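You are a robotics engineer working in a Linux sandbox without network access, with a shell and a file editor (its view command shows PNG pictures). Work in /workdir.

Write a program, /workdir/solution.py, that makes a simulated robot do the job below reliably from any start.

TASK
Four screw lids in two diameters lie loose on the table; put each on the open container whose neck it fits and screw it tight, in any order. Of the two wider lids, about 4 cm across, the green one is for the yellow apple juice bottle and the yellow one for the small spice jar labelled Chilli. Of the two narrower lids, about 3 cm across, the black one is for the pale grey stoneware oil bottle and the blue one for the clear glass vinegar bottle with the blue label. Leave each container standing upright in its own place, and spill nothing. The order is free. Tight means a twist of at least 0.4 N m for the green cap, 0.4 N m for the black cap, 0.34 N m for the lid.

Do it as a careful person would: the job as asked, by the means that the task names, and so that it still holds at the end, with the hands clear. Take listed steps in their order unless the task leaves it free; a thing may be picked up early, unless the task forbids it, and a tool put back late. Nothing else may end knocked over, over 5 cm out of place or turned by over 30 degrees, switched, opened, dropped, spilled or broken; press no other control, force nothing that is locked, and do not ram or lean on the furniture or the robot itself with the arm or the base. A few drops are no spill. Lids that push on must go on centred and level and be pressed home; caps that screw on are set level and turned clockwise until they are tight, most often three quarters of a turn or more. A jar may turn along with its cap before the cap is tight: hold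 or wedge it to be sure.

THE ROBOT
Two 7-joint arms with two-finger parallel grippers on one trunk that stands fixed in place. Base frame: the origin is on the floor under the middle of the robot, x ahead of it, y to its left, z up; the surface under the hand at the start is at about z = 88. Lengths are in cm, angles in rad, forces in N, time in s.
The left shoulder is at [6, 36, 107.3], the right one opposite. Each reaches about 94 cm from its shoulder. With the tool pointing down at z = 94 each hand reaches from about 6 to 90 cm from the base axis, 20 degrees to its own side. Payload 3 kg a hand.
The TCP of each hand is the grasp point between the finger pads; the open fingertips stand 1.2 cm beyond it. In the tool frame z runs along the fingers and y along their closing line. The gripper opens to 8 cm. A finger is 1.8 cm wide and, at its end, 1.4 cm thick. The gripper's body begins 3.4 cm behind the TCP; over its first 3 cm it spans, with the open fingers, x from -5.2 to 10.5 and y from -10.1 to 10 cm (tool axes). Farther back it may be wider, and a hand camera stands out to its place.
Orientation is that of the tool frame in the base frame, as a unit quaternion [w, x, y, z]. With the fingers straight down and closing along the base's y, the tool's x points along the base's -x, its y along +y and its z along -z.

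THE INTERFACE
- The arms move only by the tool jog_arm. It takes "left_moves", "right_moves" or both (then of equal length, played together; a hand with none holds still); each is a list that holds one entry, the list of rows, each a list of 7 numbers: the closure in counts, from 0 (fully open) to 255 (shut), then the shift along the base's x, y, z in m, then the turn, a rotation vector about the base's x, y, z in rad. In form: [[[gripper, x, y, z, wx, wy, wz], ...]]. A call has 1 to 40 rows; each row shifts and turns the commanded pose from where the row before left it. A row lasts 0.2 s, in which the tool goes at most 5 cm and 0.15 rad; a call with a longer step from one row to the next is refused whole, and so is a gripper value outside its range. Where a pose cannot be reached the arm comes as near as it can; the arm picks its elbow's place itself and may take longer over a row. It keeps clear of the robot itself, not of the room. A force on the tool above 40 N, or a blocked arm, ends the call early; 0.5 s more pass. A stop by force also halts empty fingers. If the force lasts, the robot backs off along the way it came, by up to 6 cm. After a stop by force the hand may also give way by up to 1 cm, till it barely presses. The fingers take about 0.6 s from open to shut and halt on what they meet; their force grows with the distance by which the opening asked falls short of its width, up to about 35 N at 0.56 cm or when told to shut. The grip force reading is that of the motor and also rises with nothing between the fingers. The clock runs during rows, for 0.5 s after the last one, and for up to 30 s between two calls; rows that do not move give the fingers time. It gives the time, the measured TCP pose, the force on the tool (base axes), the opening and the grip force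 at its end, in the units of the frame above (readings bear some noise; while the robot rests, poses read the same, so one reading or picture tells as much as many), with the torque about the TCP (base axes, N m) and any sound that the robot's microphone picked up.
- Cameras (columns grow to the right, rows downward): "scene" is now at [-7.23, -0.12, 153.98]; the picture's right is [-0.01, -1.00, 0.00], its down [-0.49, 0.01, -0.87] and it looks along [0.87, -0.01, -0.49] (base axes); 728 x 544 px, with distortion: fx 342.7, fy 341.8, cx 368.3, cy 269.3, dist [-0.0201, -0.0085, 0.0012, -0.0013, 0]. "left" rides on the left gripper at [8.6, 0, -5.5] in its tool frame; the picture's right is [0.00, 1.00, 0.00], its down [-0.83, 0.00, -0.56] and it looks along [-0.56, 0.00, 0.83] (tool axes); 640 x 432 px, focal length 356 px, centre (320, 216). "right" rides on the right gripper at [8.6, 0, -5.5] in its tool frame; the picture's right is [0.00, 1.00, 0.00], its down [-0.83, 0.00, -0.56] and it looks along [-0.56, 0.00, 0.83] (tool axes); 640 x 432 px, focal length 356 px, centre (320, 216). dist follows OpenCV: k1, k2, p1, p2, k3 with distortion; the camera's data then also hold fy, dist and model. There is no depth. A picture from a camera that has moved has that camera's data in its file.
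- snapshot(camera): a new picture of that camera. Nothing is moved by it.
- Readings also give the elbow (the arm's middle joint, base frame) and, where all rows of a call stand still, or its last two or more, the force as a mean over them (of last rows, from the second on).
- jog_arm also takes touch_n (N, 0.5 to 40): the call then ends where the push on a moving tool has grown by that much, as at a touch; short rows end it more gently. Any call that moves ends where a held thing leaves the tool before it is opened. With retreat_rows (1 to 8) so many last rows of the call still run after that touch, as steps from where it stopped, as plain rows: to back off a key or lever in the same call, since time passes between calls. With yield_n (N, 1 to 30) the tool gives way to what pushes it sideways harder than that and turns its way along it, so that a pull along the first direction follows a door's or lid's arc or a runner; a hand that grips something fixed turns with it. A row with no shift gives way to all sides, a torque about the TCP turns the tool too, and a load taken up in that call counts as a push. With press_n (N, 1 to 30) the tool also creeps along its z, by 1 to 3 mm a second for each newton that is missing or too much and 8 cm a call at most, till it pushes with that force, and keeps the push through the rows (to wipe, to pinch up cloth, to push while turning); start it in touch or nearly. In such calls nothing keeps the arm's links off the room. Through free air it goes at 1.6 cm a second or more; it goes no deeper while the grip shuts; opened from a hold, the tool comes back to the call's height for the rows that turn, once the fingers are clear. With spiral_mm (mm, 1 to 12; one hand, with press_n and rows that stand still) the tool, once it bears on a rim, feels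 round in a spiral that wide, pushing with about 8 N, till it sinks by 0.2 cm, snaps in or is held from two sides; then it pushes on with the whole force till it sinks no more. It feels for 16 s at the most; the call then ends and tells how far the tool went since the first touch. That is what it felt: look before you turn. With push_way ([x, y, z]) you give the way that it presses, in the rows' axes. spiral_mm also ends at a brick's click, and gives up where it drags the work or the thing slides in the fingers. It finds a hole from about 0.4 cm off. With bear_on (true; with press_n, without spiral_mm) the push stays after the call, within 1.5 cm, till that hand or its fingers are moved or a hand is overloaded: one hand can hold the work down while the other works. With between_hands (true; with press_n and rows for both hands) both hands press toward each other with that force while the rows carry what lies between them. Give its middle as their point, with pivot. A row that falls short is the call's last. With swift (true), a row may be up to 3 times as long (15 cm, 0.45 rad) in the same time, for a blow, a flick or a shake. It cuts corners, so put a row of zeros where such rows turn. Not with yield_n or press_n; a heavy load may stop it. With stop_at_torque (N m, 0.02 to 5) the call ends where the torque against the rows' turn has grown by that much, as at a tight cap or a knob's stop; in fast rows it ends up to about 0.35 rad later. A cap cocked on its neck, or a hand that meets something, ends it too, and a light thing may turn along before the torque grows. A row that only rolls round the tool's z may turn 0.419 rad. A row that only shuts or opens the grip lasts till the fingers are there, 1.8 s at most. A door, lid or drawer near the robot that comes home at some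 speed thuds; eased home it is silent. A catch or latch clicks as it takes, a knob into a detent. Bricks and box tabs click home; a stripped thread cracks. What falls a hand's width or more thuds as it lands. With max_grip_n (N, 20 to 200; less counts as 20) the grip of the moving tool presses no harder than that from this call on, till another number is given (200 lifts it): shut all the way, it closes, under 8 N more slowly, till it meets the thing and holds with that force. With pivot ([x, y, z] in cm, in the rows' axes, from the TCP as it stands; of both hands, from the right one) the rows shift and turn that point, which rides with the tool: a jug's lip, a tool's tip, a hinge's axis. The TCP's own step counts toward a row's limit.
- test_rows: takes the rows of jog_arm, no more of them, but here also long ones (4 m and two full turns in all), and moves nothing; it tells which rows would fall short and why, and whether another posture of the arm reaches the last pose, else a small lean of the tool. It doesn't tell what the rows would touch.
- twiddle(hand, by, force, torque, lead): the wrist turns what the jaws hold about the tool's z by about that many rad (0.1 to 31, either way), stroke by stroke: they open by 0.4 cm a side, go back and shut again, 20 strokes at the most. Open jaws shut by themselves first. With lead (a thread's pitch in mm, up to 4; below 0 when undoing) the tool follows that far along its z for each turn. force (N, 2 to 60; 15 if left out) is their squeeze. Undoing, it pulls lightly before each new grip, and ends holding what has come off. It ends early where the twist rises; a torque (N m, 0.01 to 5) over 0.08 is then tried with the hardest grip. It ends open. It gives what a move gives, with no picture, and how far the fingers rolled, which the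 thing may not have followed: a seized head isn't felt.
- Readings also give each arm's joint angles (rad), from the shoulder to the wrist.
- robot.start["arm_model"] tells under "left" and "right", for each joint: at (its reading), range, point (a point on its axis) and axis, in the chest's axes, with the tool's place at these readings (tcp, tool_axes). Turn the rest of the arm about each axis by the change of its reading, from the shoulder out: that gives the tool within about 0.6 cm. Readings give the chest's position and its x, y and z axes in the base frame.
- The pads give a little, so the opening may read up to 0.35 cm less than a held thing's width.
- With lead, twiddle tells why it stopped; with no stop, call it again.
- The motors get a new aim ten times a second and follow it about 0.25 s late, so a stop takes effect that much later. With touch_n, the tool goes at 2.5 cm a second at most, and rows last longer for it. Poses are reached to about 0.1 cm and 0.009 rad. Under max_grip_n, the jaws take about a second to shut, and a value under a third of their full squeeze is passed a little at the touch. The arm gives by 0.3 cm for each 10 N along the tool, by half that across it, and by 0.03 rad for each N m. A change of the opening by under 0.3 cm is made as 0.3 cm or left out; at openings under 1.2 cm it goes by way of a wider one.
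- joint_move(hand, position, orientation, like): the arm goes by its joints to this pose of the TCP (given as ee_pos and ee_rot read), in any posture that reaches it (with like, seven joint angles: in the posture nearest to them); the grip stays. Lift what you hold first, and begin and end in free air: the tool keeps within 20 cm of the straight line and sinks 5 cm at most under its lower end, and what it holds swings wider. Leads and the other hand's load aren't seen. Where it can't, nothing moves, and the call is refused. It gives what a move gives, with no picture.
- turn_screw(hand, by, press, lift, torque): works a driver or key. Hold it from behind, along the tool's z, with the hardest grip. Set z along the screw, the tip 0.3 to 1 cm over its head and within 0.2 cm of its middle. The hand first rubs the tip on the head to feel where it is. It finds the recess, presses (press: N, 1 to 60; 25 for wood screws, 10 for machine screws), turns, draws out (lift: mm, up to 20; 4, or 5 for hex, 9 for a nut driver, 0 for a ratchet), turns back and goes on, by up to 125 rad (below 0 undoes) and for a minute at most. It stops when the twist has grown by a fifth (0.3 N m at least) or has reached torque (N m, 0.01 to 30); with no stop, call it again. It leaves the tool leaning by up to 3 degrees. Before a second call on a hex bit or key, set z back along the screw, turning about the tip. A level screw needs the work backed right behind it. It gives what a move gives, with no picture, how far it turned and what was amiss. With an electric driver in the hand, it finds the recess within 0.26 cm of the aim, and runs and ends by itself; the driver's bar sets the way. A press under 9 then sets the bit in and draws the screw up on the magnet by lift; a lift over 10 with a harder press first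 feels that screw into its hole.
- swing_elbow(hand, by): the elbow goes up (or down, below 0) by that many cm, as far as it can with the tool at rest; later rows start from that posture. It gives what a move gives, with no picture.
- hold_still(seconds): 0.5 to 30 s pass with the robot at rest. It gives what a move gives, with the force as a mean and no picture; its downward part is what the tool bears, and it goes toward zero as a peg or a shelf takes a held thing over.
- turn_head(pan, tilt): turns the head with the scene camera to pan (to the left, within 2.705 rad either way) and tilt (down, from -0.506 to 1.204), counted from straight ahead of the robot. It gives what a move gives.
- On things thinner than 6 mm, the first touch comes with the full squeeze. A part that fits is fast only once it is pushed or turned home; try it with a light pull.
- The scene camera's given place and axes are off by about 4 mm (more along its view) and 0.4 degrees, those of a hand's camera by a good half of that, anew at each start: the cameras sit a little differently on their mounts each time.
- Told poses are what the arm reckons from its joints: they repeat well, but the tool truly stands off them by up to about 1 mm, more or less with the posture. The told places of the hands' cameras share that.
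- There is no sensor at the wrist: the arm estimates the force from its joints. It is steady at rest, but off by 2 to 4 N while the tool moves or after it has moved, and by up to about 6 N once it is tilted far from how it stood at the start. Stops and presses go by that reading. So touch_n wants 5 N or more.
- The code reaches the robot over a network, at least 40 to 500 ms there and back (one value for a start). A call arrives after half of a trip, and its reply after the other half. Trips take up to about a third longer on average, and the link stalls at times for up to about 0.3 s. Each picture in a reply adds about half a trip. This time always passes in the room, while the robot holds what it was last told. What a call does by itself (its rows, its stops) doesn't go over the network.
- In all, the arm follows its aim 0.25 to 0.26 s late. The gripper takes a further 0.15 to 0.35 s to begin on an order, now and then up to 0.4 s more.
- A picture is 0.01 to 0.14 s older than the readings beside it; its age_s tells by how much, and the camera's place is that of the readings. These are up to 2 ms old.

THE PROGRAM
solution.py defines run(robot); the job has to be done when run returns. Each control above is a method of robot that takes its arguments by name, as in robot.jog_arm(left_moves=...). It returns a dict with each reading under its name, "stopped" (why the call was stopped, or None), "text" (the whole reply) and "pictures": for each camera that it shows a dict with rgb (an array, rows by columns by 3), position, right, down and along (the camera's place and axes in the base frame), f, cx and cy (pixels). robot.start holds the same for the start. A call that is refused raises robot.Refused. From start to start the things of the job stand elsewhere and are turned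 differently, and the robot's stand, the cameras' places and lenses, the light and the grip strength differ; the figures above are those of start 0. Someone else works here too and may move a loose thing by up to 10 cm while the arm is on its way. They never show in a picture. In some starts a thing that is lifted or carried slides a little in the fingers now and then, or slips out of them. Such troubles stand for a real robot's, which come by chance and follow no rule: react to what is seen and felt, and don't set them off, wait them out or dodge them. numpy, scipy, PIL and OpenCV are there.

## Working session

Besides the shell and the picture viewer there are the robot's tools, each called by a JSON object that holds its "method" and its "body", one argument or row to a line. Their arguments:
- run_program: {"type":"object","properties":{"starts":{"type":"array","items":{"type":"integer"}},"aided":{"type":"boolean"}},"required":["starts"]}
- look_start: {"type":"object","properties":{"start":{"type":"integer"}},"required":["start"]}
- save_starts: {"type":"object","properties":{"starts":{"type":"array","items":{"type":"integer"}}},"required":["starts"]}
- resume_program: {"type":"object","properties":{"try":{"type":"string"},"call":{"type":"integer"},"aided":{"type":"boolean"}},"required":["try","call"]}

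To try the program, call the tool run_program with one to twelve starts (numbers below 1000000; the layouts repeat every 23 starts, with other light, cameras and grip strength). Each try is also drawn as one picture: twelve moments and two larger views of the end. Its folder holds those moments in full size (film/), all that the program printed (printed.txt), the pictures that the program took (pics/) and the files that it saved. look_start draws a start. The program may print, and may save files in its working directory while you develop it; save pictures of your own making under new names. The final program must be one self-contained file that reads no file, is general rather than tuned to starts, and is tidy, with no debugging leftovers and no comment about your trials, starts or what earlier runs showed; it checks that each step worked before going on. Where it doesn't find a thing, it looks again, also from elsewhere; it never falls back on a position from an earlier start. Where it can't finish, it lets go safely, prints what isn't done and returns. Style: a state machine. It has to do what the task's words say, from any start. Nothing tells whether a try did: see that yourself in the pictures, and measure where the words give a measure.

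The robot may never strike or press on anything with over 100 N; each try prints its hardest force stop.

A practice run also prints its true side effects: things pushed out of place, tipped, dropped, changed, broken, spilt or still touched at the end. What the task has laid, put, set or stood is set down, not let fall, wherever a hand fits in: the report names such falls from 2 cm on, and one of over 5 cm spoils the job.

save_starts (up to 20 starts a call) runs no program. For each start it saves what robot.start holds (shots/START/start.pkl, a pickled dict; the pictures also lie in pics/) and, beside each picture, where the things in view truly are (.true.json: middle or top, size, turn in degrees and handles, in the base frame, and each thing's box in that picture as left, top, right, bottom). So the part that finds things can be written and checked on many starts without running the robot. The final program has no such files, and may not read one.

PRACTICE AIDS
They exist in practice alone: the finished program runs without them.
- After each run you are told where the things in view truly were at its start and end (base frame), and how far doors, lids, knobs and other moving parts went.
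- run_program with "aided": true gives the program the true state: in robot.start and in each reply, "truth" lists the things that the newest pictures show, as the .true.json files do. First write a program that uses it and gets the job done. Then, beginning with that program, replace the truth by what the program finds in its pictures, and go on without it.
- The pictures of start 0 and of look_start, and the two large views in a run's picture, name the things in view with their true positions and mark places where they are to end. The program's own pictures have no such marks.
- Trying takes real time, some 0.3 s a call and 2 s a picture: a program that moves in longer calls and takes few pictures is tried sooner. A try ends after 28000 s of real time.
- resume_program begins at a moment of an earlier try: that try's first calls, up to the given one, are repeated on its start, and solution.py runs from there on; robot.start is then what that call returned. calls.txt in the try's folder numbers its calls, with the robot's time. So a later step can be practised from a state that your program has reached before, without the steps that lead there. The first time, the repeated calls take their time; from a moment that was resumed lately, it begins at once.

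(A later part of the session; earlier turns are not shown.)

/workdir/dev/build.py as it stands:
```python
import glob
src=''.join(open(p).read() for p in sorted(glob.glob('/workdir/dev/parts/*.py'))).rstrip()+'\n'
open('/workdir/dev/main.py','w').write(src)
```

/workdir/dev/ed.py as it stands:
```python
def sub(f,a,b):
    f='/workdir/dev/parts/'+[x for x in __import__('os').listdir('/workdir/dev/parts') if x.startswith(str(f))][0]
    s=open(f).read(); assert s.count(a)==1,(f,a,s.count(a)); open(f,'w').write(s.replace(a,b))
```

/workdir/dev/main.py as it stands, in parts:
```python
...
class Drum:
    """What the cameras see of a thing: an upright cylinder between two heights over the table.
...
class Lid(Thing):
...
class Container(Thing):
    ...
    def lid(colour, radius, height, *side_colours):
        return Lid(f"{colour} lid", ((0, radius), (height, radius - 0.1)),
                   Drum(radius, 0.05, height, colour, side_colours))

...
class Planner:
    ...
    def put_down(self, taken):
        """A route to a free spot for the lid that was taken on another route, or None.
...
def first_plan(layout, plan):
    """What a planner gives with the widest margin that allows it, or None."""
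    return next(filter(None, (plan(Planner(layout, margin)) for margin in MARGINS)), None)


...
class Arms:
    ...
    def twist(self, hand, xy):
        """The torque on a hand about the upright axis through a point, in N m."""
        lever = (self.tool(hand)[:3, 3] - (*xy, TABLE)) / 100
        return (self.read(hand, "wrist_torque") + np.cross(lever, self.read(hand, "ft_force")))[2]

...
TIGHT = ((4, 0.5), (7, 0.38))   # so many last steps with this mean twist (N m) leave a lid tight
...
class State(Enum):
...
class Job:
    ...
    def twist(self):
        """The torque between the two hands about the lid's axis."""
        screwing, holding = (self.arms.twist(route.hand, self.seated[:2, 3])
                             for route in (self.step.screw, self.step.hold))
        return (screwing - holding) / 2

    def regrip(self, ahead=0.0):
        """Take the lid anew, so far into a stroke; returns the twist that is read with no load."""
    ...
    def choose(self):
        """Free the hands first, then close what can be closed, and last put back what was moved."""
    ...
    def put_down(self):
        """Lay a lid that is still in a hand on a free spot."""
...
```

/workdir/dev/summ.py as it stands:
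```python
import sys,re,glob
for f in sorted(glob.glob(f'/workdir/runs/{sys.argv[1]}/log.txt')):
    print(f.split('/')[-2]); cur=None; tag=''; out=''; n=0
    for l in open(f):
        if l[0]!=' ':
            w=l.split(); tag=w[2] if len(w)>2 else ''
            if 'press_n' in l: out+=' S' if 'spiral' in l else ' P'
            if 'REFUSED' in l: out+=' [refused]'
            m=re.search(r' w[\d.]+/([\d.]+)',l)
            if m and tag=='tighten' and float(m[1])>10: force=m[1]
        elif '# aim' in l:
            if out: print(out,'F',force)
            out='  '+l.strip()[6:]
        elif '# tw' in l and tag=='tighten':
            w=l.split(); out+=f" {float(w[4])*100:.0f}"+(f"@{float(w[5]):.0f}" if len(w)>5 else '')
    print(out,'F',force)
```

View /workdir/out/a.png

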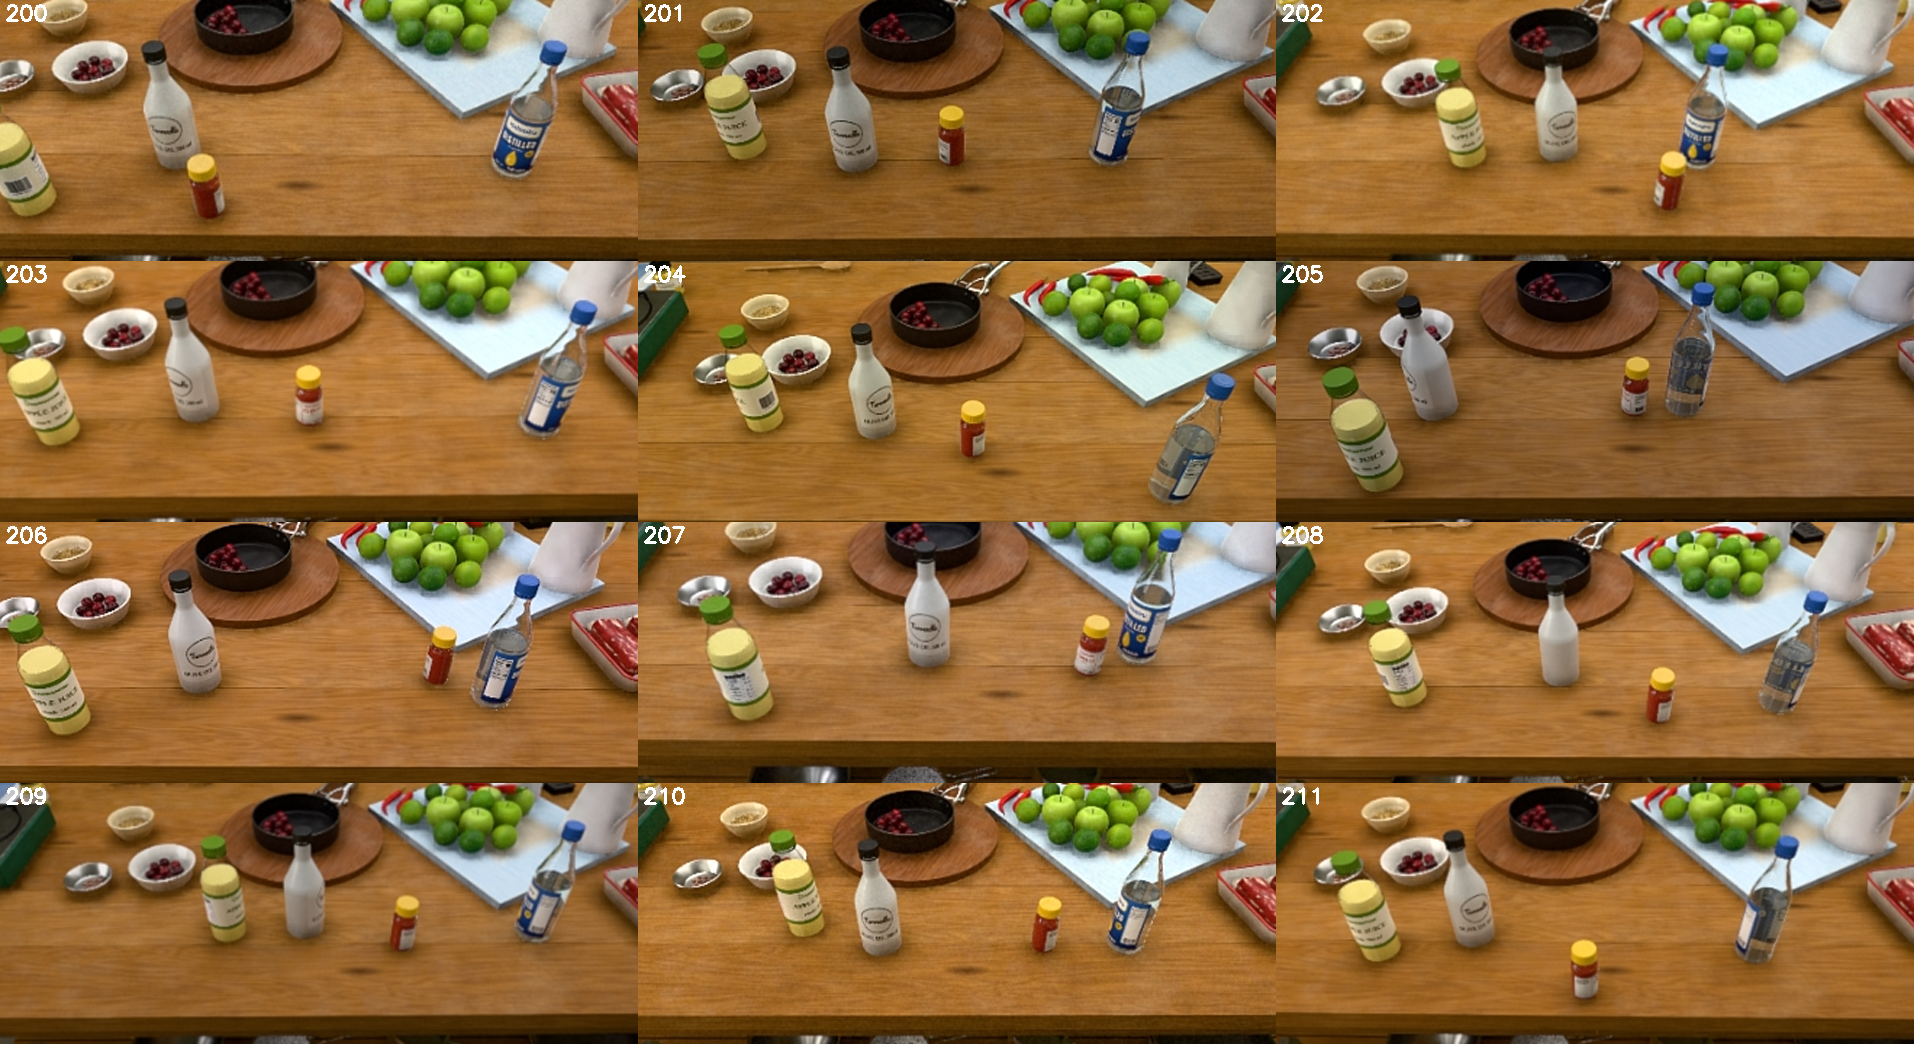

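```bash
cd /workdir/dev; cat > t39.py <<'E'
import glob,re,numpy as np
np.set_printoptions(precision=2,suppress=True,linewidth=200)
free=[];fin=[]
for f in sorted(sum((glob.glob(f'/workdir/runs/{p}/log.txt') for p in ('017*','020*','022*','026*','027*')),[])):
    seq=[];tag='';seqs=[]
    for l in open(f):
        if l[0]!=' ':
            w=l.split(); t=w[2] if len(w)>2 else ''
            if t!='tighten' and seq: seqs.append((seq,t)); seq=[]
            tag=t
        elif '# tw' in l and tag=='tighten':
            w=l.split()
            if len(w)>5: seq.append((w[2],float(w[4]),float(w[5])))
    for s,nxt in seqs:
        tw=np.array([x[1] for x in s]); yaw=np.array([x[2] for x in s]); rel=tw[2:14]-tw[:2].mean(); adv=(-np.diff(yaw[1:14])+180)%360-180
        if nxt=='release': fin.append((f.split('/')[-2],s[0][0],rel,adv))
        elif len(rel)>8: free.append(rel[:4]); 
free=np.array(free); print('free',len(free),free.mean(),free.mean(1).std(),np.percentile(free.mean(1),[0,50,90,100]))
print(len(fin),np.bincount([len(x[2]) for x in fin]))
for k in ('oil','apple','vinegar','spice'):
    F=[x for x in fin if x[1]==k]; m2=np.array([x[2][-2:].mean() for x in F]); print(k,len(F),'last2',np.percentile(m2,[0,5,25,50,100]),'still advancing',np.mean([x[3][-1]>=2 for x in F]).round(2), 'ramp',np.mean([x[2][:4] for x in F],0))
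for x in sorted(fin,key=lambda x:np.sort(x[2])[-2:].mean())[:12]: print(*x)
E
python3 t39.py
```

```text
free 15 -0.008 0.07443789357578572 [-0.15 -0.    0.08  0.1 ]
149 [ 0  0  0  8 78 26 16 11  5  2  0  1  2]Traceback (most recent call last):
  File "/workdir/dev/t39.py", line 21, in <module>
    F=[x for x in fin if x[1]==k]; m2=np.array([x[2][-2:].mean() for x in F]); print(k,len(F),'last2',np.percentile(m2,[0,5,25,50,100]),'still advancing',np.mean([x[3][-1]>=2 for x in F]).round(2), 'ramp',np.mean([x[2][:4] for x in F],0))
                                                                                                                                                                                                             ~~~~~~~^^^^^^^^^^^^^^^^^^^^^^^^^
    return _methods._mean(a, axis=axis, dtype=dtype,
           ~~~~~~~~~~~~~~^^^^^^^^^^^^^^^^^^^^^^^^^^^
                          out=out, **kwargs)
                          ^^^^^^^^^^^^^^^^^^
    arr = asanyarray(a)
ValueError: setting an array element with a sequence. The requested array has an inhomogeneous shape after 1 dimensions. The detected shape was (37,) + inhomogeneous part.
```

```bash
cd /workdir/dev; sed -i "s/np.mean(\[x\[2\]\[:4\] for x in F\],0)/np.mean([x[2][:4] for x in F if len(x[2])>3],0)/" t39.py; python3 t39.py
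```

```text
free 15 -0.008 0.07443789357578572 [-0.15 -0.    0.08  0.1 ]
149 [ 0  0  0  8 78 26 16 11  5  2  0  1  2]
oil 37 last2 [0.53 0.55 0.58 0.61 0.77] still advancing 0.86 ramp [0.42 0.5  0.57 0.61]
apple 38 last2 [0.49 0.52 0.63 0.68 0.97] still advancing 0.82 ramp [0.45 0.57 0.62 0.7 ]
vinegar 37 last2 [0.4  0.51 0.59 0.65 0.94] still advancing 0.0 ramp [0.43 0.48 0.54 0.6 ]
spice 37 last2 [0.47 0.5  0.58 0.65 0.91] still advancing 0.46 ramp [0.43 0.51 0.56 0.62]
020_start112 spice [0.22 0.29 0.44 0.47 0.43 0.58 0.41] [4. 5. 4. 4. 4. 2. 0.]
020_start117 oil [0.44 0.43 0.42 0.4  0.31 0.5  0.56] [4. 4. 0. 0. 0. 2. 3.]
027_start103 spice [0.31 0.44 0.51 0.42 0.22 0.39 0.55] [ 3.  5.  3.  1.  4. -1.  2.]
020_start115 spice [0.43 0.54 0.48 0.53 0.47] [2. 5. 4. 3. 0.]
022_start114 oil [0.45 0.49 0.55 0.54] [3. 4. 4. 4.]
020_start115 oil [0.42 0.51 0.51 0.59] [3. 3. 0. 3.]
026_start103 spice [0.27 0.23 0.37 0.47 0.51 0.6  0.51] [3. 1. 2. 4. 2. 2. 5.]
020_start117 apple [0.25 0.34 0.53 0.54 0.59] [4. 3. 4. 3. 2.]
017_start105 oil [0.24 0.35 0.45 0.57 0.56 0.53] [4. 4. 3. 4. 4. 1.]
022_start126 vinegar [0.53 0.41 0.33 0.57 0.59 0.43 0.46] [ 0.  0.  0.  1. -1.  1.  0.]
017_start110 spice [0.28 0.37 0.46 0.59 0.57 0.57] [ 4.  3.  4.  4. -1.  5.]
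022_start124 oil [0.54 0.48 0.39 0.32 0.52 0.51 0.62] [2. 1. 0. 0. 1. 2. 2.]
```

```bash
cd /workdir/dev; export OMP_NUM_THREADS=1 OPENBLAS_NUM_THREADS=1; cp main.py ../out/main_v028.py; python3 - <<'E'
from ed import sub
sub(20,'''class Lid(Thing):
    upside_down: bool = False''','''class Lid(Thing):
    twist: float = 0.4          # at which it is tight, in N m
    upside_down: bool = False''')
sub(20,'''    def lid(colour, radius, height, *side_colours):
        return Lid(f"{colour} lid", ((0, radius), (height, radius - 0.1)),
                   Drum(radius, 0.05, height, colour, side_colours))''','''    def lid(colour, radius, height, twist, *side_colours):
        return Lid(f"{colour} lid", ((0, radius), (height, radius - 0.1)),
                   Drum(radius, 0.05, height, colour, side_colours), twist=twist)''')
sub(20,'lid("black", 1.6, 1.6, "dark")','lid("black", 1.6, 1.6, 0.4, "dark")')
sub(20,'lid("green", 2.0, 1.6)','lid("green", 2.0, 1.6, 0.4)')
sub(20,'lid("blue", 1.6, 1.8)','lid("blue", 1.6, 1.8, 0.34)')
sub(20,'lid("yellow", 1.95, 1.8)','lid("yellow", 1.95, 1.8, 0.34)')
sub(70,'''TIGHT = ((4, 0.5), (7, 0.38))   # so many last steps with this mean twist (N m) leave a lid tight''','''TIGHT = ((4, 0.18), (7, 0))  # a lid is tight once so many last steps beat its twist by this mean (N m)''')
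sub(70,'''        slack, twists = self.regrip(), []''','''        slack, excess = self.regrip(), []''')
sub(70,'''            twists.append(self.twist() - slack)
            if any(len(twists) >= steps and np.mean(twists[-steps:]) > twist for steps, twist in TIGHT):''','''            excess.append(self.twist() - slack - container.lid.twist)
            if any(len(excess) >= steps and np.mean(excess[-steps:]) > margin for steps, margin in TIGHT):''')
E
python3 build.py; cp aided2_sol.py ../solution.py
```

```text
(no output)
```

{"method": "run_program", "body": {
  "starts": [202,124,130,117],
  "aided": true
}}

```text
start 202: the program ran to its end; ended at 762 s after 319 calls; force stops 0; side effects: none; picture: runs/029_start202/film.png
truly, at the start (base frame, cm): apple juice bottle middle [58.4, 24.3, 97.9], turned -37.0 degrees; stoneware oil bottle middle [60.3, 7.9, 98.6], turned -62.0 degrees; condiment bottle middle [57.8, -17.9, 99.6], turned -125.0 degrees; spice jar middle [46.9, -11.8, 93.0], turned 107.0 degrees; lid middle [50.0, -18.0, 88.9], turned -90.0 degrees; green cap middle [50.0, 25.0, 88.8], turned -90.0 degrees; black cap middle [50.0, 10.0, 88.8], turned -90.0 degrees; lid middle [50.0, -4.0, 88.9], turned -90.0 degrees; lime middle [85.0, -29.5, 92.4], turned -87.0 degrees
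truly, at the end (base frame, cm): apple juice bottle middle [58.4, 24.4, 97.9], turned -38.0 degrees; stoneware oil bottle middle [60.3, 7.8, 98.6], turned -63.0 degrees; condiment bottle middle [57.6, -17.7, 99.6], turned -130.0 degrees; spice jar middle [47.2, -11.9, 93.0], turned 106.0 degrees; green cap middle [58.4, 24.4, 107.3], turned -88.0 degrees; lid middle [57.6, -17.7, 110.7], turned -124.0 degrees; lid middle [47.2, -11.9, 97.4], turned -21.0 degrees; black cap middle [60.3, 7.8, 108.8], turned -178.0 degrees
aim spice [ 0.01 -0.22 -0.1 ] 3

start 124: the program ran to its end; ended at 800 s after 345 calls; force stops 0; side effects: none; picture: runs/029_start124/film.png
truly, at the start (base frame, cm): apple juice bottle middle [39.8, 17.5, 97.9], turned -15.0 degrees; stoneware oil bottle middle [54.0, 28.2, 98.6], turned -48.0 degrees; condiment bottle middle [49.0, -35.0, 99.6], turned 77.0 degrees; spice jar middle [52.4, 15.8, 93.0], turned -157.0 degrees
truly, at the end (base frame, cm): apple juice bottle middle [39.9, 17.4, 97.9], turned -18.0 degrees; stoneware oil bottle middle [54.6, 27.7, 98.6], turned -49.0 degrees; condiment bottle middle [49.0, -35.0, 99.6], turned 76.0 degrees; spice jar middle [52.6, 15.5, 93.0], turned -156.0 degrees; lid middle [49.0, -35.0, 110.7], turned 98.0 degrees; black cap middle [54.6, 27.7, 108.9], turned -13.0 degrees; green cap middle [39.9, 17.4, 107.4], turned -135.0 degrees; lid middle [52.6, 15.5, 97.4], turned 16.0 degrees

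start 130: the program ran to its end; ended at 615 s after 277 calls; force stops 0; side effects: none; picture: runs/029_start130/film.png
truly, at the start (base frame, cm): apple juice bottle middle [64.9, 34.0, 97.9], turned 124.0 degrees; stoneware oil bottle middle [62.1, 6.1, 98.6], turned -3.0 degrees; condiment bottle middle [62.0, -35.5, 99.6], turned 48.0 degrees; spice jar middle [63.9, -13.5, 93.0], turned 50.0 degrees; lid middle [55.0, -18.0, 88.9], turned -90.0 degrees; black cap middle [55.0, 10.0, 88.8], turned -90.0 degrees; green cap middle [55.0, 25.0, 88.8], turned -90.0 degrees
truly, at the end (base frame, cm): apple juice bottle middle [64.9, 34.0, 97.9], turned 124.0 degrees; stoneware oil bottle middle [62.1, 6.1, 98.6], turned -4.0 degrees; condiment bottle middle [62.0, -35.6, 99.6], turned 48.0 degrees; spice jar middle [64.2, -13.6, 93.0], turned 34.0 degrees; lid middle [62.0, -35.6, 110.7], turned 172.0 degrees; green cap middle [64.9, 34.0, 107.4], turned -113.0 degrees
aim oil [-0.09 -0.02 -0.01] 3

start 117: the program ran to its end; ended at 716 s after 308 calls; force stops 0; side effects: none; picture: runs/029_start117/film.png
truly, at the start (base frame, cm): apple juice bottle middle [60.8, 17.3, 97.9], turned -3.0 degrees; stoneware oil bottle middle [61.7, 2.6, 98.6], turned -3.0 degrees; condiment bottle middle [59.9, -41.3, 99.6], turned 164.0 degrees; spice jar middle [56.6, -15.5, 93.0], turned 22.0 degrees; green cap middle [50.0, 20.0, 88.8], turned -90.0 degrees; lid middle [50.0, -23.0, 88.9], turned -90.0 degrees; black cap middle [50.0, 5.0, 88.8], turned -90.0 degrees
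truly, at the end (base frame, cm): apple juice bottle middle [60.7, 17.2, 97.9], turned -4.0 degrees; stoneware oil bottle middle [61.8, 2.4, 98.6], turned -5.0 degrees; condiment bottle middle [60.1, -41.6, 99.6], turned 164.0 degrees; spice jar middle [56.6, -15.4, 93.0], turned 21.0 degrees; lid middle [60.1, -41.6, 110.7], turned 151.0 degrees; green cap middle [60.7, 17.2, 107.3], turned -13.0 degrees
aim spice [ 0.02 -0.03  0.03] 5
aim vinegar [-0.06  0.04 -0.1 ] 4
```

```bash
cd /workdir/dev; python3 summ.py '029*' | cut -c1-200; grep -n -i -B7 -A6 "force" ../runs/020_start122/log.txt | cut -c1-260 | sed 's/ Q\[.*//' | head -30
```

```text
029_start117
  oil [-0.18 -0.11 -0.13] 0 P S -2@188 -4@188 61@186 71@183 81@180 69@176 F 36.5
  apple [-0.07  0.   -0.12] 1 P -14@6 -14@6 28@4 43@0 57@355 48@352 F 36.2
  spice [ 0.02 -0.03  0.03] 5 P 22@144 15@144 44@141 52@137 64@132 76@128 86@126 96@125 [refused] [refused] [refused] [refused] [refused] [refused] F 35.4
  vinegar [-0.06  0.04 -0.1 ] 4 P S 0@347 -0@347 43@346 55@346 64@346 47@346 F 36.4
029_start124
  vinegar [-0.03 -0.01 -0.02] 0 P 32@34 27@34 52@30 56@26 65@23 95@22 81@22 89@21 [refused] F 31.0
  oil [-0.03 -0.07  0.03] 0 P -17@56 -16@56 11@52 25@48 27@45 30@44 37@41 46@39 62@35 F 30.5
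  apple [ 0.08  0.03 -0.02] 0 P 16@256 17@256 69@253 80@250 89@247 89@242 F 31.4
  spice [ 0.01 -0.06  0.06] 0 P 23@186 28@186 70@183 81@179 80@175 92@171 F 31.5
029_start130
  apple [ 0.05  0.09 -0.05] 0 P -4@3 -10@3 -4@359 -10@354 -11@350 -11@345 -2@341 -10@337 -9@332 -7@328 -3@323 1@318 -7@314 -2@310 -0@309 0@309 -13@138 -7@138 39@135 47@131 65@127 62@122 F 27.7
  vinegar [-0.03 -0.01  0.06] 1 P 31@125 26@125 85@124 77@124 81@124 76@124 85@124 81@124 95@124 F 28.1
  spice [-0.05  0.09  0.04] 0 P S 33@149 30@149 71@146 83@143 85@141 68@141 71@141 76@138 90@135 F 27.2
  oil [-0.09 -0.02 -0.01] 3 P 26@78 26@78 96@76 101@73 102@71 103@67 F 27.8
029_start202
  oil [-0.1   0.09 -0.02] 1 P 4@258 3@258 53@256 69@252 64@247 91@245 F 40.1
  apple [ 0.06 -0.11 -0.06] 1 P 5@322 -2@322 58@320 66@316 74@311 124@309 F 40.2
  vinegar [-0.07  0.11  0.05] 1 P S -5@26 3@26 18@22 19@18 24@13 26@9 70@6 65@6 64@6 [refused] [refused] F 39.8
  spice [ 0.01 -0.22 -0.1 ] 3 P S -3@243 -10@243 38@241 44@236 59@232 106@232 F 39.2
50-      # aim apple [ 0.15 -0.03 -0.06] 1
51-36 t81 seat:apple jog_a r g255 n4 d[-0.06 -0.12 -1.96] w-0.00  -> [50.34, 17.24, 111.13] F[2.1, 0.2, -0.9] T0.16 w3.83/27.5 | [50.16, 17.62, 96.35] F[1.7, 1.8, -0.6] T-0.15  
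52-      green [50.3, 17.3, 110.1] tilt 1 yaw 51.0
53-37 t83 seat:apple jog_a r g255 n4 d[ 0.06 -0.06 -1.16] w-0.00  -> [50.46, 17.15, 109.94] F[0.3, -0.2, 0.1] T0.25 w3.83/27.7 | [50.16, 17.62, 96.35] F[1.8, 1.4, -0.7] T-0.19  
54-      green [50.4, 17.2, 108.9] tilt 0 yaw 51.0
55-38 t86 seat:apple jog_a r g255 n10 d[0. 0. 0.] w0.00 {'press_n': 6} -> [50.48, 17.17, 109.62] F[-0.2, -0.1, 5.5] T0.25 w3.83/27.7 | [50.16, 17.62, 96.35] F[2.1, 1.9, -0.6] T-0.19  
56-      green [50.4, 17.2, 108.6] tilt 0 yaw 51.0
57:39 t91 seat:apple jog_a r g255 n3 d[0. 0. 0.] w0.00 {'press_n': 8, 'spiral_mm': 6} -> [50.11, 17.34, 108.68] F[1.4, -1.0, -4.1] T0.1 w3.83/27.8 | [50.05, 17.69, 96.37] F[-1.6, 1.6, 0.0] T-0.03  stopped in row 3 (left hand): the force on the tool passed its 
58-      green [50.1, 17.4, 107.7] tilt 0 yaw 51.0
59-40 t98 screw jog_a r g255 n17 d[ 0.    0.   -0.06] w-1.10 {'stop_at_torque': 0.35} -> [50.14, 17.31, 108.81] F[-0.5, -0.8, -1.2] T0.02 w3.83/27.8 | [50.08, 17.71, 96.36] F[1.6, 2.2, -0.4] T-0.12  
60-41 t100 screw jog_a r g64 n3 d[0. 0. 0.] w0.00  -> [50.14, 17.32, 108.8] F[-0.6, -0.4, -0.7] T0.06 w6.03/0.1 | [50.07, 17.7, 96.36] F[1.6, 1.3, -0.2] T-0.15  
61-      # tw apple 1.10 0.11 75.0
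62-42 t103 screw jog_a r g64 n9 d[-0.03  0.02 -0.21] w1.10  -> [50.16, 17.34, 108.58] F[0.4, -0.6, 0.0] T0.1 w6.03/0.1 | [50.07, 17.7, 96.36] F[0.7, 1.9, 0.1] T-0.13  
63-      # tw apple 1.10 0.12 75.0
```

```bash
cd /workdir/dev; python3 - <<'E'
from ed import sub
sub(70,'''TIGHT = ((4, 0.18), (7, 0))  # a lid is tight once so many last steps beat its twist by this mean (N m)''','''TIGHT = (4, 0.18), (7, 0)   # a lid is tight once so many last steps pass its twist by this mean (N m)''')
sub(70,'''    def choose(self):
        """Free the hands first, then close what can be closed, and last put back what was moved."""
        layout = self.layout
        for hand, route in self.held.items():
            if route:
                self.step = first_plan(layout, lambda planner: planner.put_down(route))
                return State.PUT_DOWN if self.step else State.DONE
''','''    def choose(self):
        """Free the hands first, then close what can be closed, and last put back what was moved."""
        layout = self.layout
        for route in filter(None, self.held.values()):
            self.step = first_plan(layout, lambda planner: planner.put_down(route))
            return State.PUT_DOWN if self.step else State.GIVE_UP
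''')
sub(70,'''        """Open the fingers from whatever stands on the table."""''','''        """Open the fingers from whatever stands on the table; a loose lid is not let fall."""''')
E
python3 build.py; sed -n '/^# -* the job/,/def aim/p' main.py; grep -n -i -E "debug|trial|start [0-9]|todo|print\(|open\(|pickle|truth" main.py
```

```text
# ---------------------------------------------------------------- the job

FOUND = 0.45                # the least match that counts as seeing a thing in a survey
SURE = 0.55                 # a poorer match calls for views from elsewhere
CROWNED = 0.36              # the least match that counts as seeing a missing lid on its neck
SPOTTED = 0.14              # the least score that counts as seeing a thing in a close view
IN_PLACE = 1.5              # a hand follows a thing this far off its plan, and farther after failures
LOOK_HEIGHT = 6.5           # a hand takes its last look from this far above its grip
SUNK = 0.55                 # a lid that has found the neck lies at least this far below the rim
LEAD = 0.055                # a lid sinks this far per rad
TIGHT = (4, 0.18), (7, 0)   # a lid is tight once so many last steps pass its twist by this mean (N m)
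LEAST_TURN = 3.0            # a lid that stops sooner sits cocked
MOST_TURN = 8.0             # a lid that does not stop by then has missed the thread
MOST_FAILURES = 7           # for each container
MOST_SETBACKS = 35
MOST_CARRIES = 24


class State(Enum):
    SURVEY = auto()
    CHOOSE = auto()
    CARRY = auto()
    PUT_DOWN = auto()
    FETCH = auto()
    FLIP = auto()
    HOLD = auto()
    SEAT = auto()
    RESUME = auto()
    SCREW = auto()
    TIGHTEN = auto()
    UNSCREW = auto()
    RELEASE = auto()
    GIVE_UP = auto()
    DONE = auto()


class Job:
    """The state machine: each state is a method of the same name that returns the next state."""

    def __init__(self, robot):
        self.arms = Arms(robot)
        self.layout = Layout()
        self.container = None                   # the one that is being worked on
        self.step = None                        # the Route or Teamwork that is being carried out
        self.routes = dict.fromkeys(HANDS)      # the route that each hand is on
        self.held = dict.fromkeys(HANDS)        # the route on which each hand took what it holds
        self.seated = None                      # the pose for gripping the lid on the neck
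        self.carries = 0

    def run(self):
        """Go from state to state; the routes on which a setback came are not planned again."""
        state, setbacks = State.SURVEY, 0
        self.arms.call("turn_head", pan=0, tilt=0.8)
        while state is not State.DONE:
            try:
                state = getattr(self, state.name.lower())()
            except Setback as setback:
                print(f"{state.name}: {setback}")
                setbacks += 1
                if self.container:
                    self.container.failures += 1
                self.layout.shunned += [route for route in self.routes.values() if route]
                state = State.RELEASE if setbacks < MOST_SETBACKS else State.GIVE_UP
        self.report()

    def report(self):
        """Print what is not done."""
        for container in self.layout.containers:
            if not container.tight:
                print(f"Not done: the {container.lid.name} is not tight on the {container.name}.")
            if container.away:
                print(f"Not done: the {container.name} is not back in its place.")

    # -- looking

    def find_things(self, views):
        """Place every thing that is not in a hand or on a neck, and the clutter; returns the poorest match.

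        The first view is the scene camera's, whose place is corrected by where it shows the things.
        """
        layout = self.layout
        layout.front = table_front(views)
        places = GRID[(GRID_X > layout.front) & (GRID_X < 85)][:, abs(GRID_Y) < 65].reshape(-1, 2)
        loose = [each.lid for each in layout.containers if not (each.capped or self.lid_in_hand(each.lid))]
        poorest, scene_errors = 1.0, [np.zeros(2)]
        for thing in layout.containers + loose:
            xy, score = search(views, thing.look, places, thing.xy)
            poorest = min(poorest, score)
            if score > FOUND:
                thing.seen_at(spot(views, thing.look, xy, 2.4)[0])
                scene_errors.append(thing.xy - spot(views[:1], thing.look, thing.xy, 2.4)[0])
                for view in views:
                    view.hide(thing)
            elif thing in loose:
                thing.xy = None
        for view in views:
            if view.weight == SCENE_WEIGHT:
                view.position[:2] += np.median(scene_errors, 0)
        layout.clutter_gap = clutter_gap(views, layout)
        return poorest

    def locate(self, hand, thing, drum):
        """A close look at a thing that should stand where the plan has it."""
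        view = self.arms.close_view(hand)
        xy, score = spot([view], drum, thing.xy, 4)
        if score < SPOTTED or np.linalg.norm(xy - thing.xy) > IN_PLACE + 0.3 * self.container.failures:
            raise Setback(f"the {thing.name} is no longer where it was")
        thing.xy = xy
        if isinstance(thing, Lid):
            thing.upside_down = shows_inside(view, thing)
        return xy

    def aim(self, route):
1121:                print(f"{state.name}: {setback}")
1133:                print(f"Not done: the {container.lid.name} is not tight on the {container.name}.")
1135:                print(f"Not done: the {container.name} is not back in its place.")
```

```bash
cd /workdir/dev; cp main.py ../solution.py; cd /tmp && python3 -c "
import importlib.util as u; s=u.spec_from_file_location('s','/workdir/solution.py'); m=u.module_from_spec(s); import sys; sys.modules['s']=m; s.loader.exec_module(m); print(m.run)"; md5sum /workdir/solution.py
```

```text
<function run at 0x7fcdce78c040>
98d4e598fe63987a54789daad5965a39  /workdir/solution.py
```

{"method": "run_program", "body": {
  "starts": [212,213,214,215,216,217,218,219,220,221,222,223]
}}

```text
start 212: the program ran to its end; ended at 695 s after 337 calls; force stops 0; side effects: none; picture: runs/030_start212/film.png
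truly, at the start (base frame, cm): apple juice bottle middle [61.2, 26.2, 97.9], turned 23.0 degrees; stoneware oil bottle middle [57.1, 16.4, 98.6], turned -3.0 degrees; condiment bottle middle [52.9, -36.3, 99.6], turned 106.0 degrees; spice jar middle [56.1, 8.8, 93.0], turned 3.0 degrees; green cap middle [50.0, 25.0, 88.8], turned -90.0 degrees; lid middle [50.0, -18.0, 88.9], turned -90.0 degrees
truly, at the end (base frame, cm): apple juice bottle middle [61.2, 26.3, 97.9], turned 23.0 degrees; stoneware oil bottle middle [57.2, 15.7, 98.6], turned -4.0 degrees; condiment bottle middle [53.0, -36.3, 99.6], turned 107.0 degrees; spice jar middle [56.0, 8.4, 93.0], turned 3.0 degrees; lid middle [53.0, -36.3, 110.7], turned 104.0 degrees; green cap middle [61.2, 26.3, 107.4], turned -115.0 degrees; black cap middle [57.2, 15.7, 108.8], turned -20.0 degrees

start 213: the program ran to its end; ended at 690 s after 329 calls; force stops 0; side effects: none; picture: runs/030_start213/film.png
truly, at the start (base frame, cm): apple juice bottle middle [45.0, 30.8, 97.9], turned -178.0 degrees; stoneware oil bottle middle [60.8, -8.5, 98.6], turned 92.0 degrees; condiment bottle middle [59.1, -27.4, 99.6], turned -164.0 degrees; spice jar middle [50.8, -1.3, 93.0], turned -49.0 degrees; green cap middle [50.0, 20.0, 88.8], turned -90.0 degrees; red cherry middle [76.1, 31.7, 89.6], turned -149.0 degrees; red cherry middle [75.5, 34.3, 89.6], turned 160.0 degrees; red cherry middle [78.4, 30.4, 89.6], turned -90.0 degrees; red cherry middle [78.5, 33.4, 89.6], turned -100.0 degrees; red cherry middle [77.3, 36.3, 89.6], turned 110.0 degrees; white cherry bowl middle [78.5, 33.5, 90.1], turned -90.0 degrees; red cherry middle [80.8, 31.6, 89.6], turned -41.0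 degrees; red cherry middle [79.9, 36.0, 89.6], turned 55.0 degrees; lid middle [50.0, -23.0, 88.9], turned -90.0 degrees; red cherry middle [81.8, 34.3, 89.6], turned 11.0 degrees
truly, at the end (base frame, cm): apple juice bottle middle [45.0, 30.8, 97.9], turned -179.0 degrees; stoneware oil bottle middle [61.3, -8.6, 98.6], turned 91.0 degrees; condiment bottle middle [59.1, -27.4, 99.6], turned -170.0 degrees; spice jar middle [51.0, -1.4, 93.0], turned -50.0 degrees; green cap middle [45.0, 30.8, 107.4], turned 36.0 degrees; lid middle [59.1, -27.4, 110.7], turned -175.0 degrees

start 214: the program ran to its end; ended at 921 s after 434 calls; force stops 0; side effects: none; picture: runs/030_start214/film.png
truly, at the start (base frame, cm): apple juice bottle middle [50.2, 17.3, 97.9], turned -87.0 degrees; stoneware oil bottle middle [59.0, 10.0, 98.6], turned -90.0 degrees; condiment bottle middle [46.6, -26.6, 99.6], turned -3.0 degrees; spice jar middle [52.1, -1.7, 93.0], turned 123.0 degrees; green cap middle [45.0, 25.0, 88.8], turned -90.0 degrees; lid middle [45.0, -18.0, 88.9], turned -90.0 degrees; black cap middle [45.0, 10.0, 88.8], turned -90.0 degrees; lid middle [45.0, -4.0, 88.9], turned -90.0 degrees; red cherry middle [71.1, 36.7, 89.6], turned -149.0 degrees; red cherry middle [70.5, 39.3, 89.6], turned 160.0 degrees; red cherry middle [73.4, 35.4, 89.6], turned -90.0 degrees; lime middle [80.0, -29.4, 92.4], turned -87.0 degrees; red cherry middle [73.5, 38.4, 89.6], turned -100.0 degrees; white cherry bowl middle [73.5, 38.5, 90.1], turned -90.0 degrees; lime middle [83.4, -24.2, 92.5], turned -92.0 degrees; red cherry middle [72.3, 41.3, 89.6], turned 110.0 degrees
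truly, at the end (base frame, cm): apple juice bottle middle [50.0, 17.3, 97.9], turned -86.0 degrees; stoneware oil bottle middle [59.1, 10.0, 98.6], turned -91.0 degrees; condiment bottle middle [46.8, -26.0, 99.6], turned -11.0 degrees; spice jar middle [52.0, -1.6, 93.0], turned 108.0 degrees; lid middle [46.8, -26.0, 110.7], turned -99.0 degrees; green cap middle [50.0, 17.3, 107.4], turned 44.0 degrees; black cap middle [59.1, 10.0, 108.8], turned 22.0 degrees
HOLD: the apple juice bottle is no longer where it was
FETCH: the black lid is no longer where it was

start 215: the program ran to its end; ended at 544 s after 253 calls; force stops 0; side effects: none; picture: runs/030_start215/film.png
truly, at the start (base frame, cm): apple juice bottle middle [46.2, 46.2, 97.9], turned -85.0 degrees; stoneware oil bottle middle [61.2, 16.1, 98.6], turned 159.0 degrees; condiment bottle middle [60.8, -33.4, 99.6], turned -83.0 degrees; spice jar middle [56.3, -7.4, 93.0], turned -105.0 degrees; green cap middle [50.0, 30.0, 88.8], turned -90.0 degrees; black cap middle [50.0, 15.0, 88.8], turned -90.0 degrees; lid middle [50.0, 1.0, 88.9], turned -90.0 degrees
truly, at the end (base frame, cm): apple juice bottle middle [46.1, 46.2, 97.9], turned -86.0 degrees; stoneware oil bottle middle [61.2, 16.1, 98.6], turned 158.0 degrees; condiment bottle middle [60.9, -33.4, 99.6], turned -84.0 degrees; spice jar middle [56.3, -7.3, 93.0], turned -106.0 degrees; green cap middle [46.1, 46.2, 107.4], turned -45.0 degrees; lid middle [60.9, -33.4, 110.7], turned 177.0 degrees; black cap middle [61.2, 16.1, 108.8], turned 59.0 degrees

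start 216: the program ran to its end; ended at 705 s after 347 calls; force stops 0; side effects: none; picture: runs/030_start216/film.png
truly, at the start (base frame, cm): apple juice bottle middle [39.8, 17.5, 97.9], turned -15.0 degrees; stoneware oil bottle middle [54.0, 28.2, 98.6], turned -48.0 degrees; condiment bottle middle [49.0, -35.0, 99.6], turned 77.0 degrees; spice jar middle [52.4, 15.8, 93.0], turned -157.0 degrees; lid middle [45.0, -18.0, 88.9], turned -90.0 degrees; lid middle [45.0, -4.0, 88.9], turned -90.0 degrees; lime middle [80.0, -29.5, 92.4], turned -87.0 degrees; lime middle [83.3, -24.2, 92.5], turned -92.0 degrees; green cap middle [45.0, 25.0, 88.8], turned -90.0 degrees; lime middle [81.4, -37.1, 92.5], turned -90.0 degrees; green apple middle [86.1, -31.5, 93.5], turned -90.0 degrees
truly, at the end (base frame, cm): apple juice bottle middle [39.8, 17.3, 97.9], turned -17.0 degrees; stoneware oil bottle middle [54.2, 28.1, 98.6], turned -50.0 degrees; condiment bottle middle [49.0, -34.9, 99.6], turned 75.0 degrees; spice jar middle [52.6, 15.7, 93.0], turned -149.0 degrees; lid middle [49.0, -34.9, 110.7], turned 91.0 degrees; black cap middle [54.2, 28.1, 108.9], turned -30.0 degrees; green cap middle [39.8, 17.3, 107.3], turned -137.0 degrees; lid middle [52.6, 15.7, 97.5], turned 23.0 degrees
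FETCH: the right hand was stopped: stopped in row 16 (right hand): the held thing left the tool; the commanded pose is now the measured one

start 217: the program ran to its end; ended at 660 s after 302 calls; force stops 0; side effects: none; picture: runs/030_start217/film.png
truly, at the start (base frame, cm): apple juice bottle middle [50.4, 38.0, 97.9], turned -120.0 degrees; stoneware oil bottle middle [58.9, 16.7, 98.6], turned 31.0 degrees; condiment bottle middle [60.4, -27.4, 99.6], turned 177.0 degrees; spice jar middle [51.6, -15.4, 93.0], turned 13.0 degrees; green cap middle [50.0, 20.0, 88.8], turned -90.0 degrees; black cap middle [50.0, 5.0, 88.8], turned -90.0 degrees; red cherry middle [76.1, 31.7, 89.6], turned -149.0 degrees; red cherry middle [75.5, 34.3, 89.6], turned 160.0 degrees; red cherry middle [78.4, 30.4, 89.6], turned -90.0 degrees; red cherry middle [78.5, 33.4, 89.6], turned -100.0 degrees; lid middle [50.0, -9.0, 88.9], turned -90.0 degrees; white cherry bowl middle [78.5, 33.5, 90.1], turned -90.0 degrees; red cherry middle [77.3, 36.3, 89.6], turned 110.0 degrees
truly, at the end (base frame, cm): apple juice bottle middle [50.3, 38.1, 97.9], turned -121.0 degrees; stoneware oil bottle middle [58.9, 16.2, 98.6], turned 26.0 degrees; condiment bottle middle [60.5, -27.7, 99.6], turned 174.0 degrees; spice jar middle [51.6, -15.3, 93.0], turned 10.0 degrees; green cap middle [50.3, 38.1, 107.3], turned -132.0 degrees; lid middle [60.5, -27.7, 110.7], turned -172.0 degrees; black cap middle [58.9, 16.2, 108.8], turned 56.0 degrees; lid middle [51.6, -15.3, 97.5], turned -103.0 degrees

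start 218: the program ran to its end; ended at 600 s after 293 calls; force stops 0; side effects: none; picture: runs/030_start218/film.png
truly, at the start (base frame, cm): apple juice bottle middle [44.3, 39.6, 97.9], turned 101.0 degrees; stoneware oil bottle middle [55.8, 17.3, 98.6], turned 137.0 degrees; condiment bottle middle [52.4, -3.6, 99.6], turned 10.0 degrees; spice jar middle [51.6, -22.1, 93.0], turned -49.0 degrees; lid middle [45.0, -13.0, 88.9], turned -90.0 degrees; lid middle [45.0, 1.0, 88.9], turned -90.0 degrees
truly, at the end (base frame, cm): apple juice bottle middle [44.1, 39.6, 97.9], turned 93.0 degrees; stoneware oil bottle middle [55.7, 17.3, 98.6], turned 138.0 degrees; condiment bottle middle [52.2, -2.8, 99.6], turned 11.0 degrees; spice jar middle [51.8, -22.2, 93.0], turned -49.0 degrees; green cap middle [44.1, 39.6, 107.3], turned 167.0 degrees; black cap middle [55.7, 17.3, 108.8], turned 78.0 degrees; lid middle [51.8, -22.2, 97.5], turned -72.0 degrees; lid middle [52.2, -2.8, 110.7], turned -126.0 degrees

start 219: the program ran to its end; ended at 687 s after 260 calls; force stops 0; side effects: none; picture: runs/030_start219/film.png
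truly, at the start (base frame, cm): apple juice bottle middle [57.5, 38.5, 97.9], turned -156.0 degrees; stoneware oil bottle middle [61.8, 22.1, 98.6], turned -95.0 degrees; condiment bottle middle [58.0, -39.4, 99.6], turned 14.0 degrees; spice jar middle [60.0, -11.2, 93.0], turned 48.0 degrees; green cap middle [50.0, 20.0, 88.8], turned -90.0 degrees; black cap middle [50.0, 5.0, 88.8], turned -90.0 degrees
truly, at the end (base frame, cm): apple juice bottle middle [57.6, 38.5, 97.9], turned -157.0 degrees; stoneware oil bottle middle [61.8, 22.1, 98.6], turned -95.0 degrees; condiment bottle middle [58.0, -39.4, 99.6], turned 13.0 degrees; spice jar middle [58.9, -10.3, 93.0], turned 50.0 degrees; lid middle [58.0, -39.4, 110.7], turned 124.0 degrees; green cap middle [57.6, 38.5, 107.3], turned -104.0 degrees; black cap middle [61.8, 22.1, 108.8], turned -98.0 degrees

start 220: the program ran to its end; ended at 578 s after 270 calls; force stops 0; side effects: none; picture: runs/030_start220/film.png
truly, at the start (base frame, cm): apple juice bottle middle [46.7, 41.2, 97.9], turned 175.0 degrees; stoneware oil bottle middle [56.2, 15.7, 98.6], turned 21.0 degrees; condiment bottle middle [40.2, -30.2, 99.6], turned -14.0 degrees; spice jar middle [51.6, -2.6, 93.0], turned 117.0 degrees; lid middle [45.0, -18.0, 88.9], turned -90.0 degrees; lid middle [45.0, -4.0, 88.9], turned -90.0 degrees; green cap middle [45.0, 25.0, 88.8], turned -90.0 degrees; red cherry middle [71.1, 36.7, 89.6], turned -149.0 degrees; red cherry middle [70.5, 39.3, 89.6], turned 160.0 degrees; black cap middle [45.0, 10.0, 88.8], turned -90.0 degrees
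truly, at the end (base frame, cm): apple juice bottle middle [46.7, 41.2, 97.9], turned 174.0 degrees; stoneware oil bottle middle [56.2, 15.7, 98.6], turned 21.0 degrees; condiment bottle middle [40.2, -30.2, 99.6], turned -14.0 degrees; spice jar middle [50.3, -3.9, 93.0], turned 114.0 degrees; lid middle [40.2, -30.2, 110.7], turned -16.0 degrees; green cap middle [46.7, 41.2, 107.3], turned -90.0 degrees; black cap middle [56.2, 15.7, 108.9], turned 179.0 degrees

start 221: the program ran to its end; ended at 677 s after 351 calls; force stops 10, the hardest at 41 N; side effects: none; picture: runs/030_start221/film.png
truly, at the start (base frame, cm): apple juice bottle middle [59.6, 33.1, 97.9], turned 143.0 degrees; stoneware oil bottle middle [54.9, 12.3, 98.6], turned 74.0 degrees; condiment bottle middle [63.1, -21.6, 99.6], turned -35.0 degrees; spice jar middle [56.4, -1.1, 93.0], turned -94.0 degrees; lid middle [55.0, -23.0, 88.9], turned -90.0 degrees; green cap middle [55.0, 20.0, 88.8], turned -90.0 degrees; lid middle [55.0, -9.0, 88.9], turned -90.0 degrees
truly, at the end (base frame, cm): apple juice bottle middle [59.6, 33.2, 97.9], turned 150.0 degrees; stoneware oil bottle middle [55.0, 12.2, 98.6], turned 70.0 degrees; condiment bottle middle [63.1, -21.6, 99.6], turned -35.0 degrees; spice jar middle [56.4, -0.9, 93.0], turned -100.0 degrees; green cap middle [59.6, 33.2, 107.3], turned -67.0 degrees; lid middle [63.1, -21.6, 110.7], turned -179.0 degrees; black cap middle [55.0, 12.2, 108.8], turned -5.0 degrees
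RELEASE: the right hand was stopped: stopped in row 4 (right hand): the force on the tool passed its limit at 40 N (the readings are from after the stop); the commanded pose is now the measured one
RELEASE: the right hand was stopped: stopped in row 4 (right hand): the force on the tool passed its limit at 41 N (the readings are from after the stop); the commanded pose is now the measured one
RELEASE: the right hand was stopped: stopped in row 4 (right hand): the force on the tool passed its limit at 40 N (the readings are from after the stop); the commanded pose is now the measured one
RELEASE: the right hand was stopped: stopped in row 4 (right hand): the force on the tool passed its limit at 40 N (the readings are from after the stop); the commanded pose is now the measured one
RELEASE: the right hand was stopped: stopped in row 4 (right hand): the force on the tool passed its limit at 40 N (the readings are from after the stop); the commanded pose is now the measured one
RELEASE: the right hand was stopped: stopped in row 4 (right hand): the force on the tool passed its limit at 40 N (the readings are from after the stop); the commanded pose is now the measured one
RELEASE: the right hand was stopped: stopped in row 4 (right hand): the force on the tool passed its limit at 41 N (the readings are from after the stop); the commanded pose is now the measured one
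RELEASE: the right hand was stopped: stopped in row 4 (right hand): the force on the tool passed its limit at 40 N (the readings are from after the stop); the commanded pose is now the measured one
RELEASE: the right hand was stopped: stopped in row 4 (right hand): the force on the tool passed its limit at 40 N (the readings are from after the stop); the commanded pose is now the measured one
RELEASE: the right hand was stopped: stopped in row 4 (right hand): the force on the tool passed its limit at 40 N (the readings are from after the stop); the commanded pose is now the measured one
Not done: the yellow lid is not tight on the spice jar.

start 222: the program ran to its end; ended at 583 s after 264 calls; force stops 0; side effects: none; picture: runs/030_start222/film.png
truly, at the start (base frame, cm): apple juice bottle middle [64.9, 34.0, 97.9], turned 124.0 degrees; stoneware oil bottle middle [62.1, 6.1, 98.6], turned -3.0 degrees; condiment bottle middle [62.0, -35.5, 99.6], turned 48.0 degrees; spice jar middle [63.9, -13.5, 93.0], turned 50.0 degrees; lid middle [55.0, -18.0, 88.9], turned -90.0 degrees
truly, at the end (base frame, cm): apple juice bottle middle [64.9, 34.0, 97.9], turned 124.0 degrees; stoneware oil bottle middle [62.0, 6.2, 98.6], turned -4.0 degrees; condiment bottle middle [61.9, -35.6, 99.6], turned 48.0 degrees; spice jar middle [63.9, -13.6, 93.0], turned 49.0 degrees; lid middle [61.9, -35.6, 110.7], turned 106.0 degrees; green cap middle [64.9, 34.0, 107.4], turned -113.0 degrees

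start 223: the program ran to its end; ended at 910 s after 459 calls; force stops 26, the hardest at 47 N; side effects: none; picture: runs/030_start223/film.png
truly, at the start (base frame, cm): apple juice bottle middle [46.1, 44.1, 97.9], turned 157.0 degrees; stoneware oil bottle middle [56.5, 23.1, 98.6], turned -92.0 degrees; condiment bottle middle [55.4, -33.0, 99.6], turned -124.0 degrees; spice jar middle [44.6, 16.2, 93.0], turned 90.0 degrees; green cap middle [50.0, 30.0, 88.8], turned -90.0 degrees; lid middle [50.0, -13.0, 88.9], turned -90.0 degrees; lid middle [50.0, 1.0, 88.9], turned -90.0 degrees; black cap middle [50.0, 15.0, 88.8], turned -90.0 degrees
truly, at the end (base frame, cm): apple juice bottle middle [46.2, 43.9, 97.9], turned 157.0 degrees; stoneware oil bottle middle [56.7, 23.1, 98.6], turned -96.0 degrees; condiment bottle middle [55.3, -32.9, 99.6], turned -129.0 degrees; spice jar middle [44.9, 16.2, 93.0], turned 90.0 degrees; green cap middle [46.2, 43.9, 107.4], turned -62.0 degrees; lid middle [55.3, -32.9, 110.7], turned 50.0 degrees; black cap middle [56.7, 23.1, 108.8], turned 178.0 degrees; lid middle [44.9, 16.2, 97.4], turned -22.0 degrees
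ow 3 (left hand): the force on the tool passed its limit at 44 N (the readings are from after the stop); the commanded pose is now the measured one
RELEASE: the left hand was stopped: stopped in row 4 (left hand): the force on the tool passed its limit at 43 N (the readings are from after the stop); the commanded pose is now the measured one
RELEASE: the left hand was stopped: stopped in row 4 (left hand): the force on the tool passed its limit at 41 N (the readings are from after the stop); the commanded pose is now the measured one
RELEASE: the left hand was stopped: stopped in row 4 (left hand): the force on the tool passed its limit at 42 N (the readings are from after the stop); the commanded pose is now the measured one
RELEASE: the left hand was stopped: stopped in row 4 (left hand): the force on the tool passed its limit at 42 N (the readings are from after the stop); the commanded pose is now the measured one
RELEASE: the left hand was stopped: stopped in row 4 (left hand): the force on the tool passed its limit at 40 N (the readings are from after the stop); the commanded pose is now the measured one
RELEASE: the left hand was stopped: stopped in row 2 (left hand): the force on the tool passed its limit at 43 N (the readings are from after the stop); the commanded pose is now the measured one
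RELEASE: the left hand was stopped: stopped in row 2 (left hand): the force on the tool passed its limit at 44 N (the readings are from after the stop); the commanded pose is now the measured one
RELEASE: the left hand was stopped: stopped in row 2 (left hand): the force on the tool passed its limit at 40 N (the readings are from after the stop); the commanded pose is now the measured one
RELEASE: the left hand was stopped: stopped in row 3 (left hand): the force on the tool passed its limit at 44 N (the readings are from after the stop); the commanded pose is now the measured one
RELEASE: the left hand was stopped: stopped in row 3 (left hand): the force on the tool passed its limit at 42 N (the readings are from after the stop); the commanded pose is now the measured one
RELEASE: the left hand was stopped: stopped in row 3 (left hand): the force on the tool passed its limit at 42 N (the readings are from after the stop); the commanded pose is now the measured one
RELEASE: the left hand was stopped: stopped in row 3 (left hand): the force on the tool passed its limit at 43 N (the readings are from after the stop); the commanded pose is now the measured one
```

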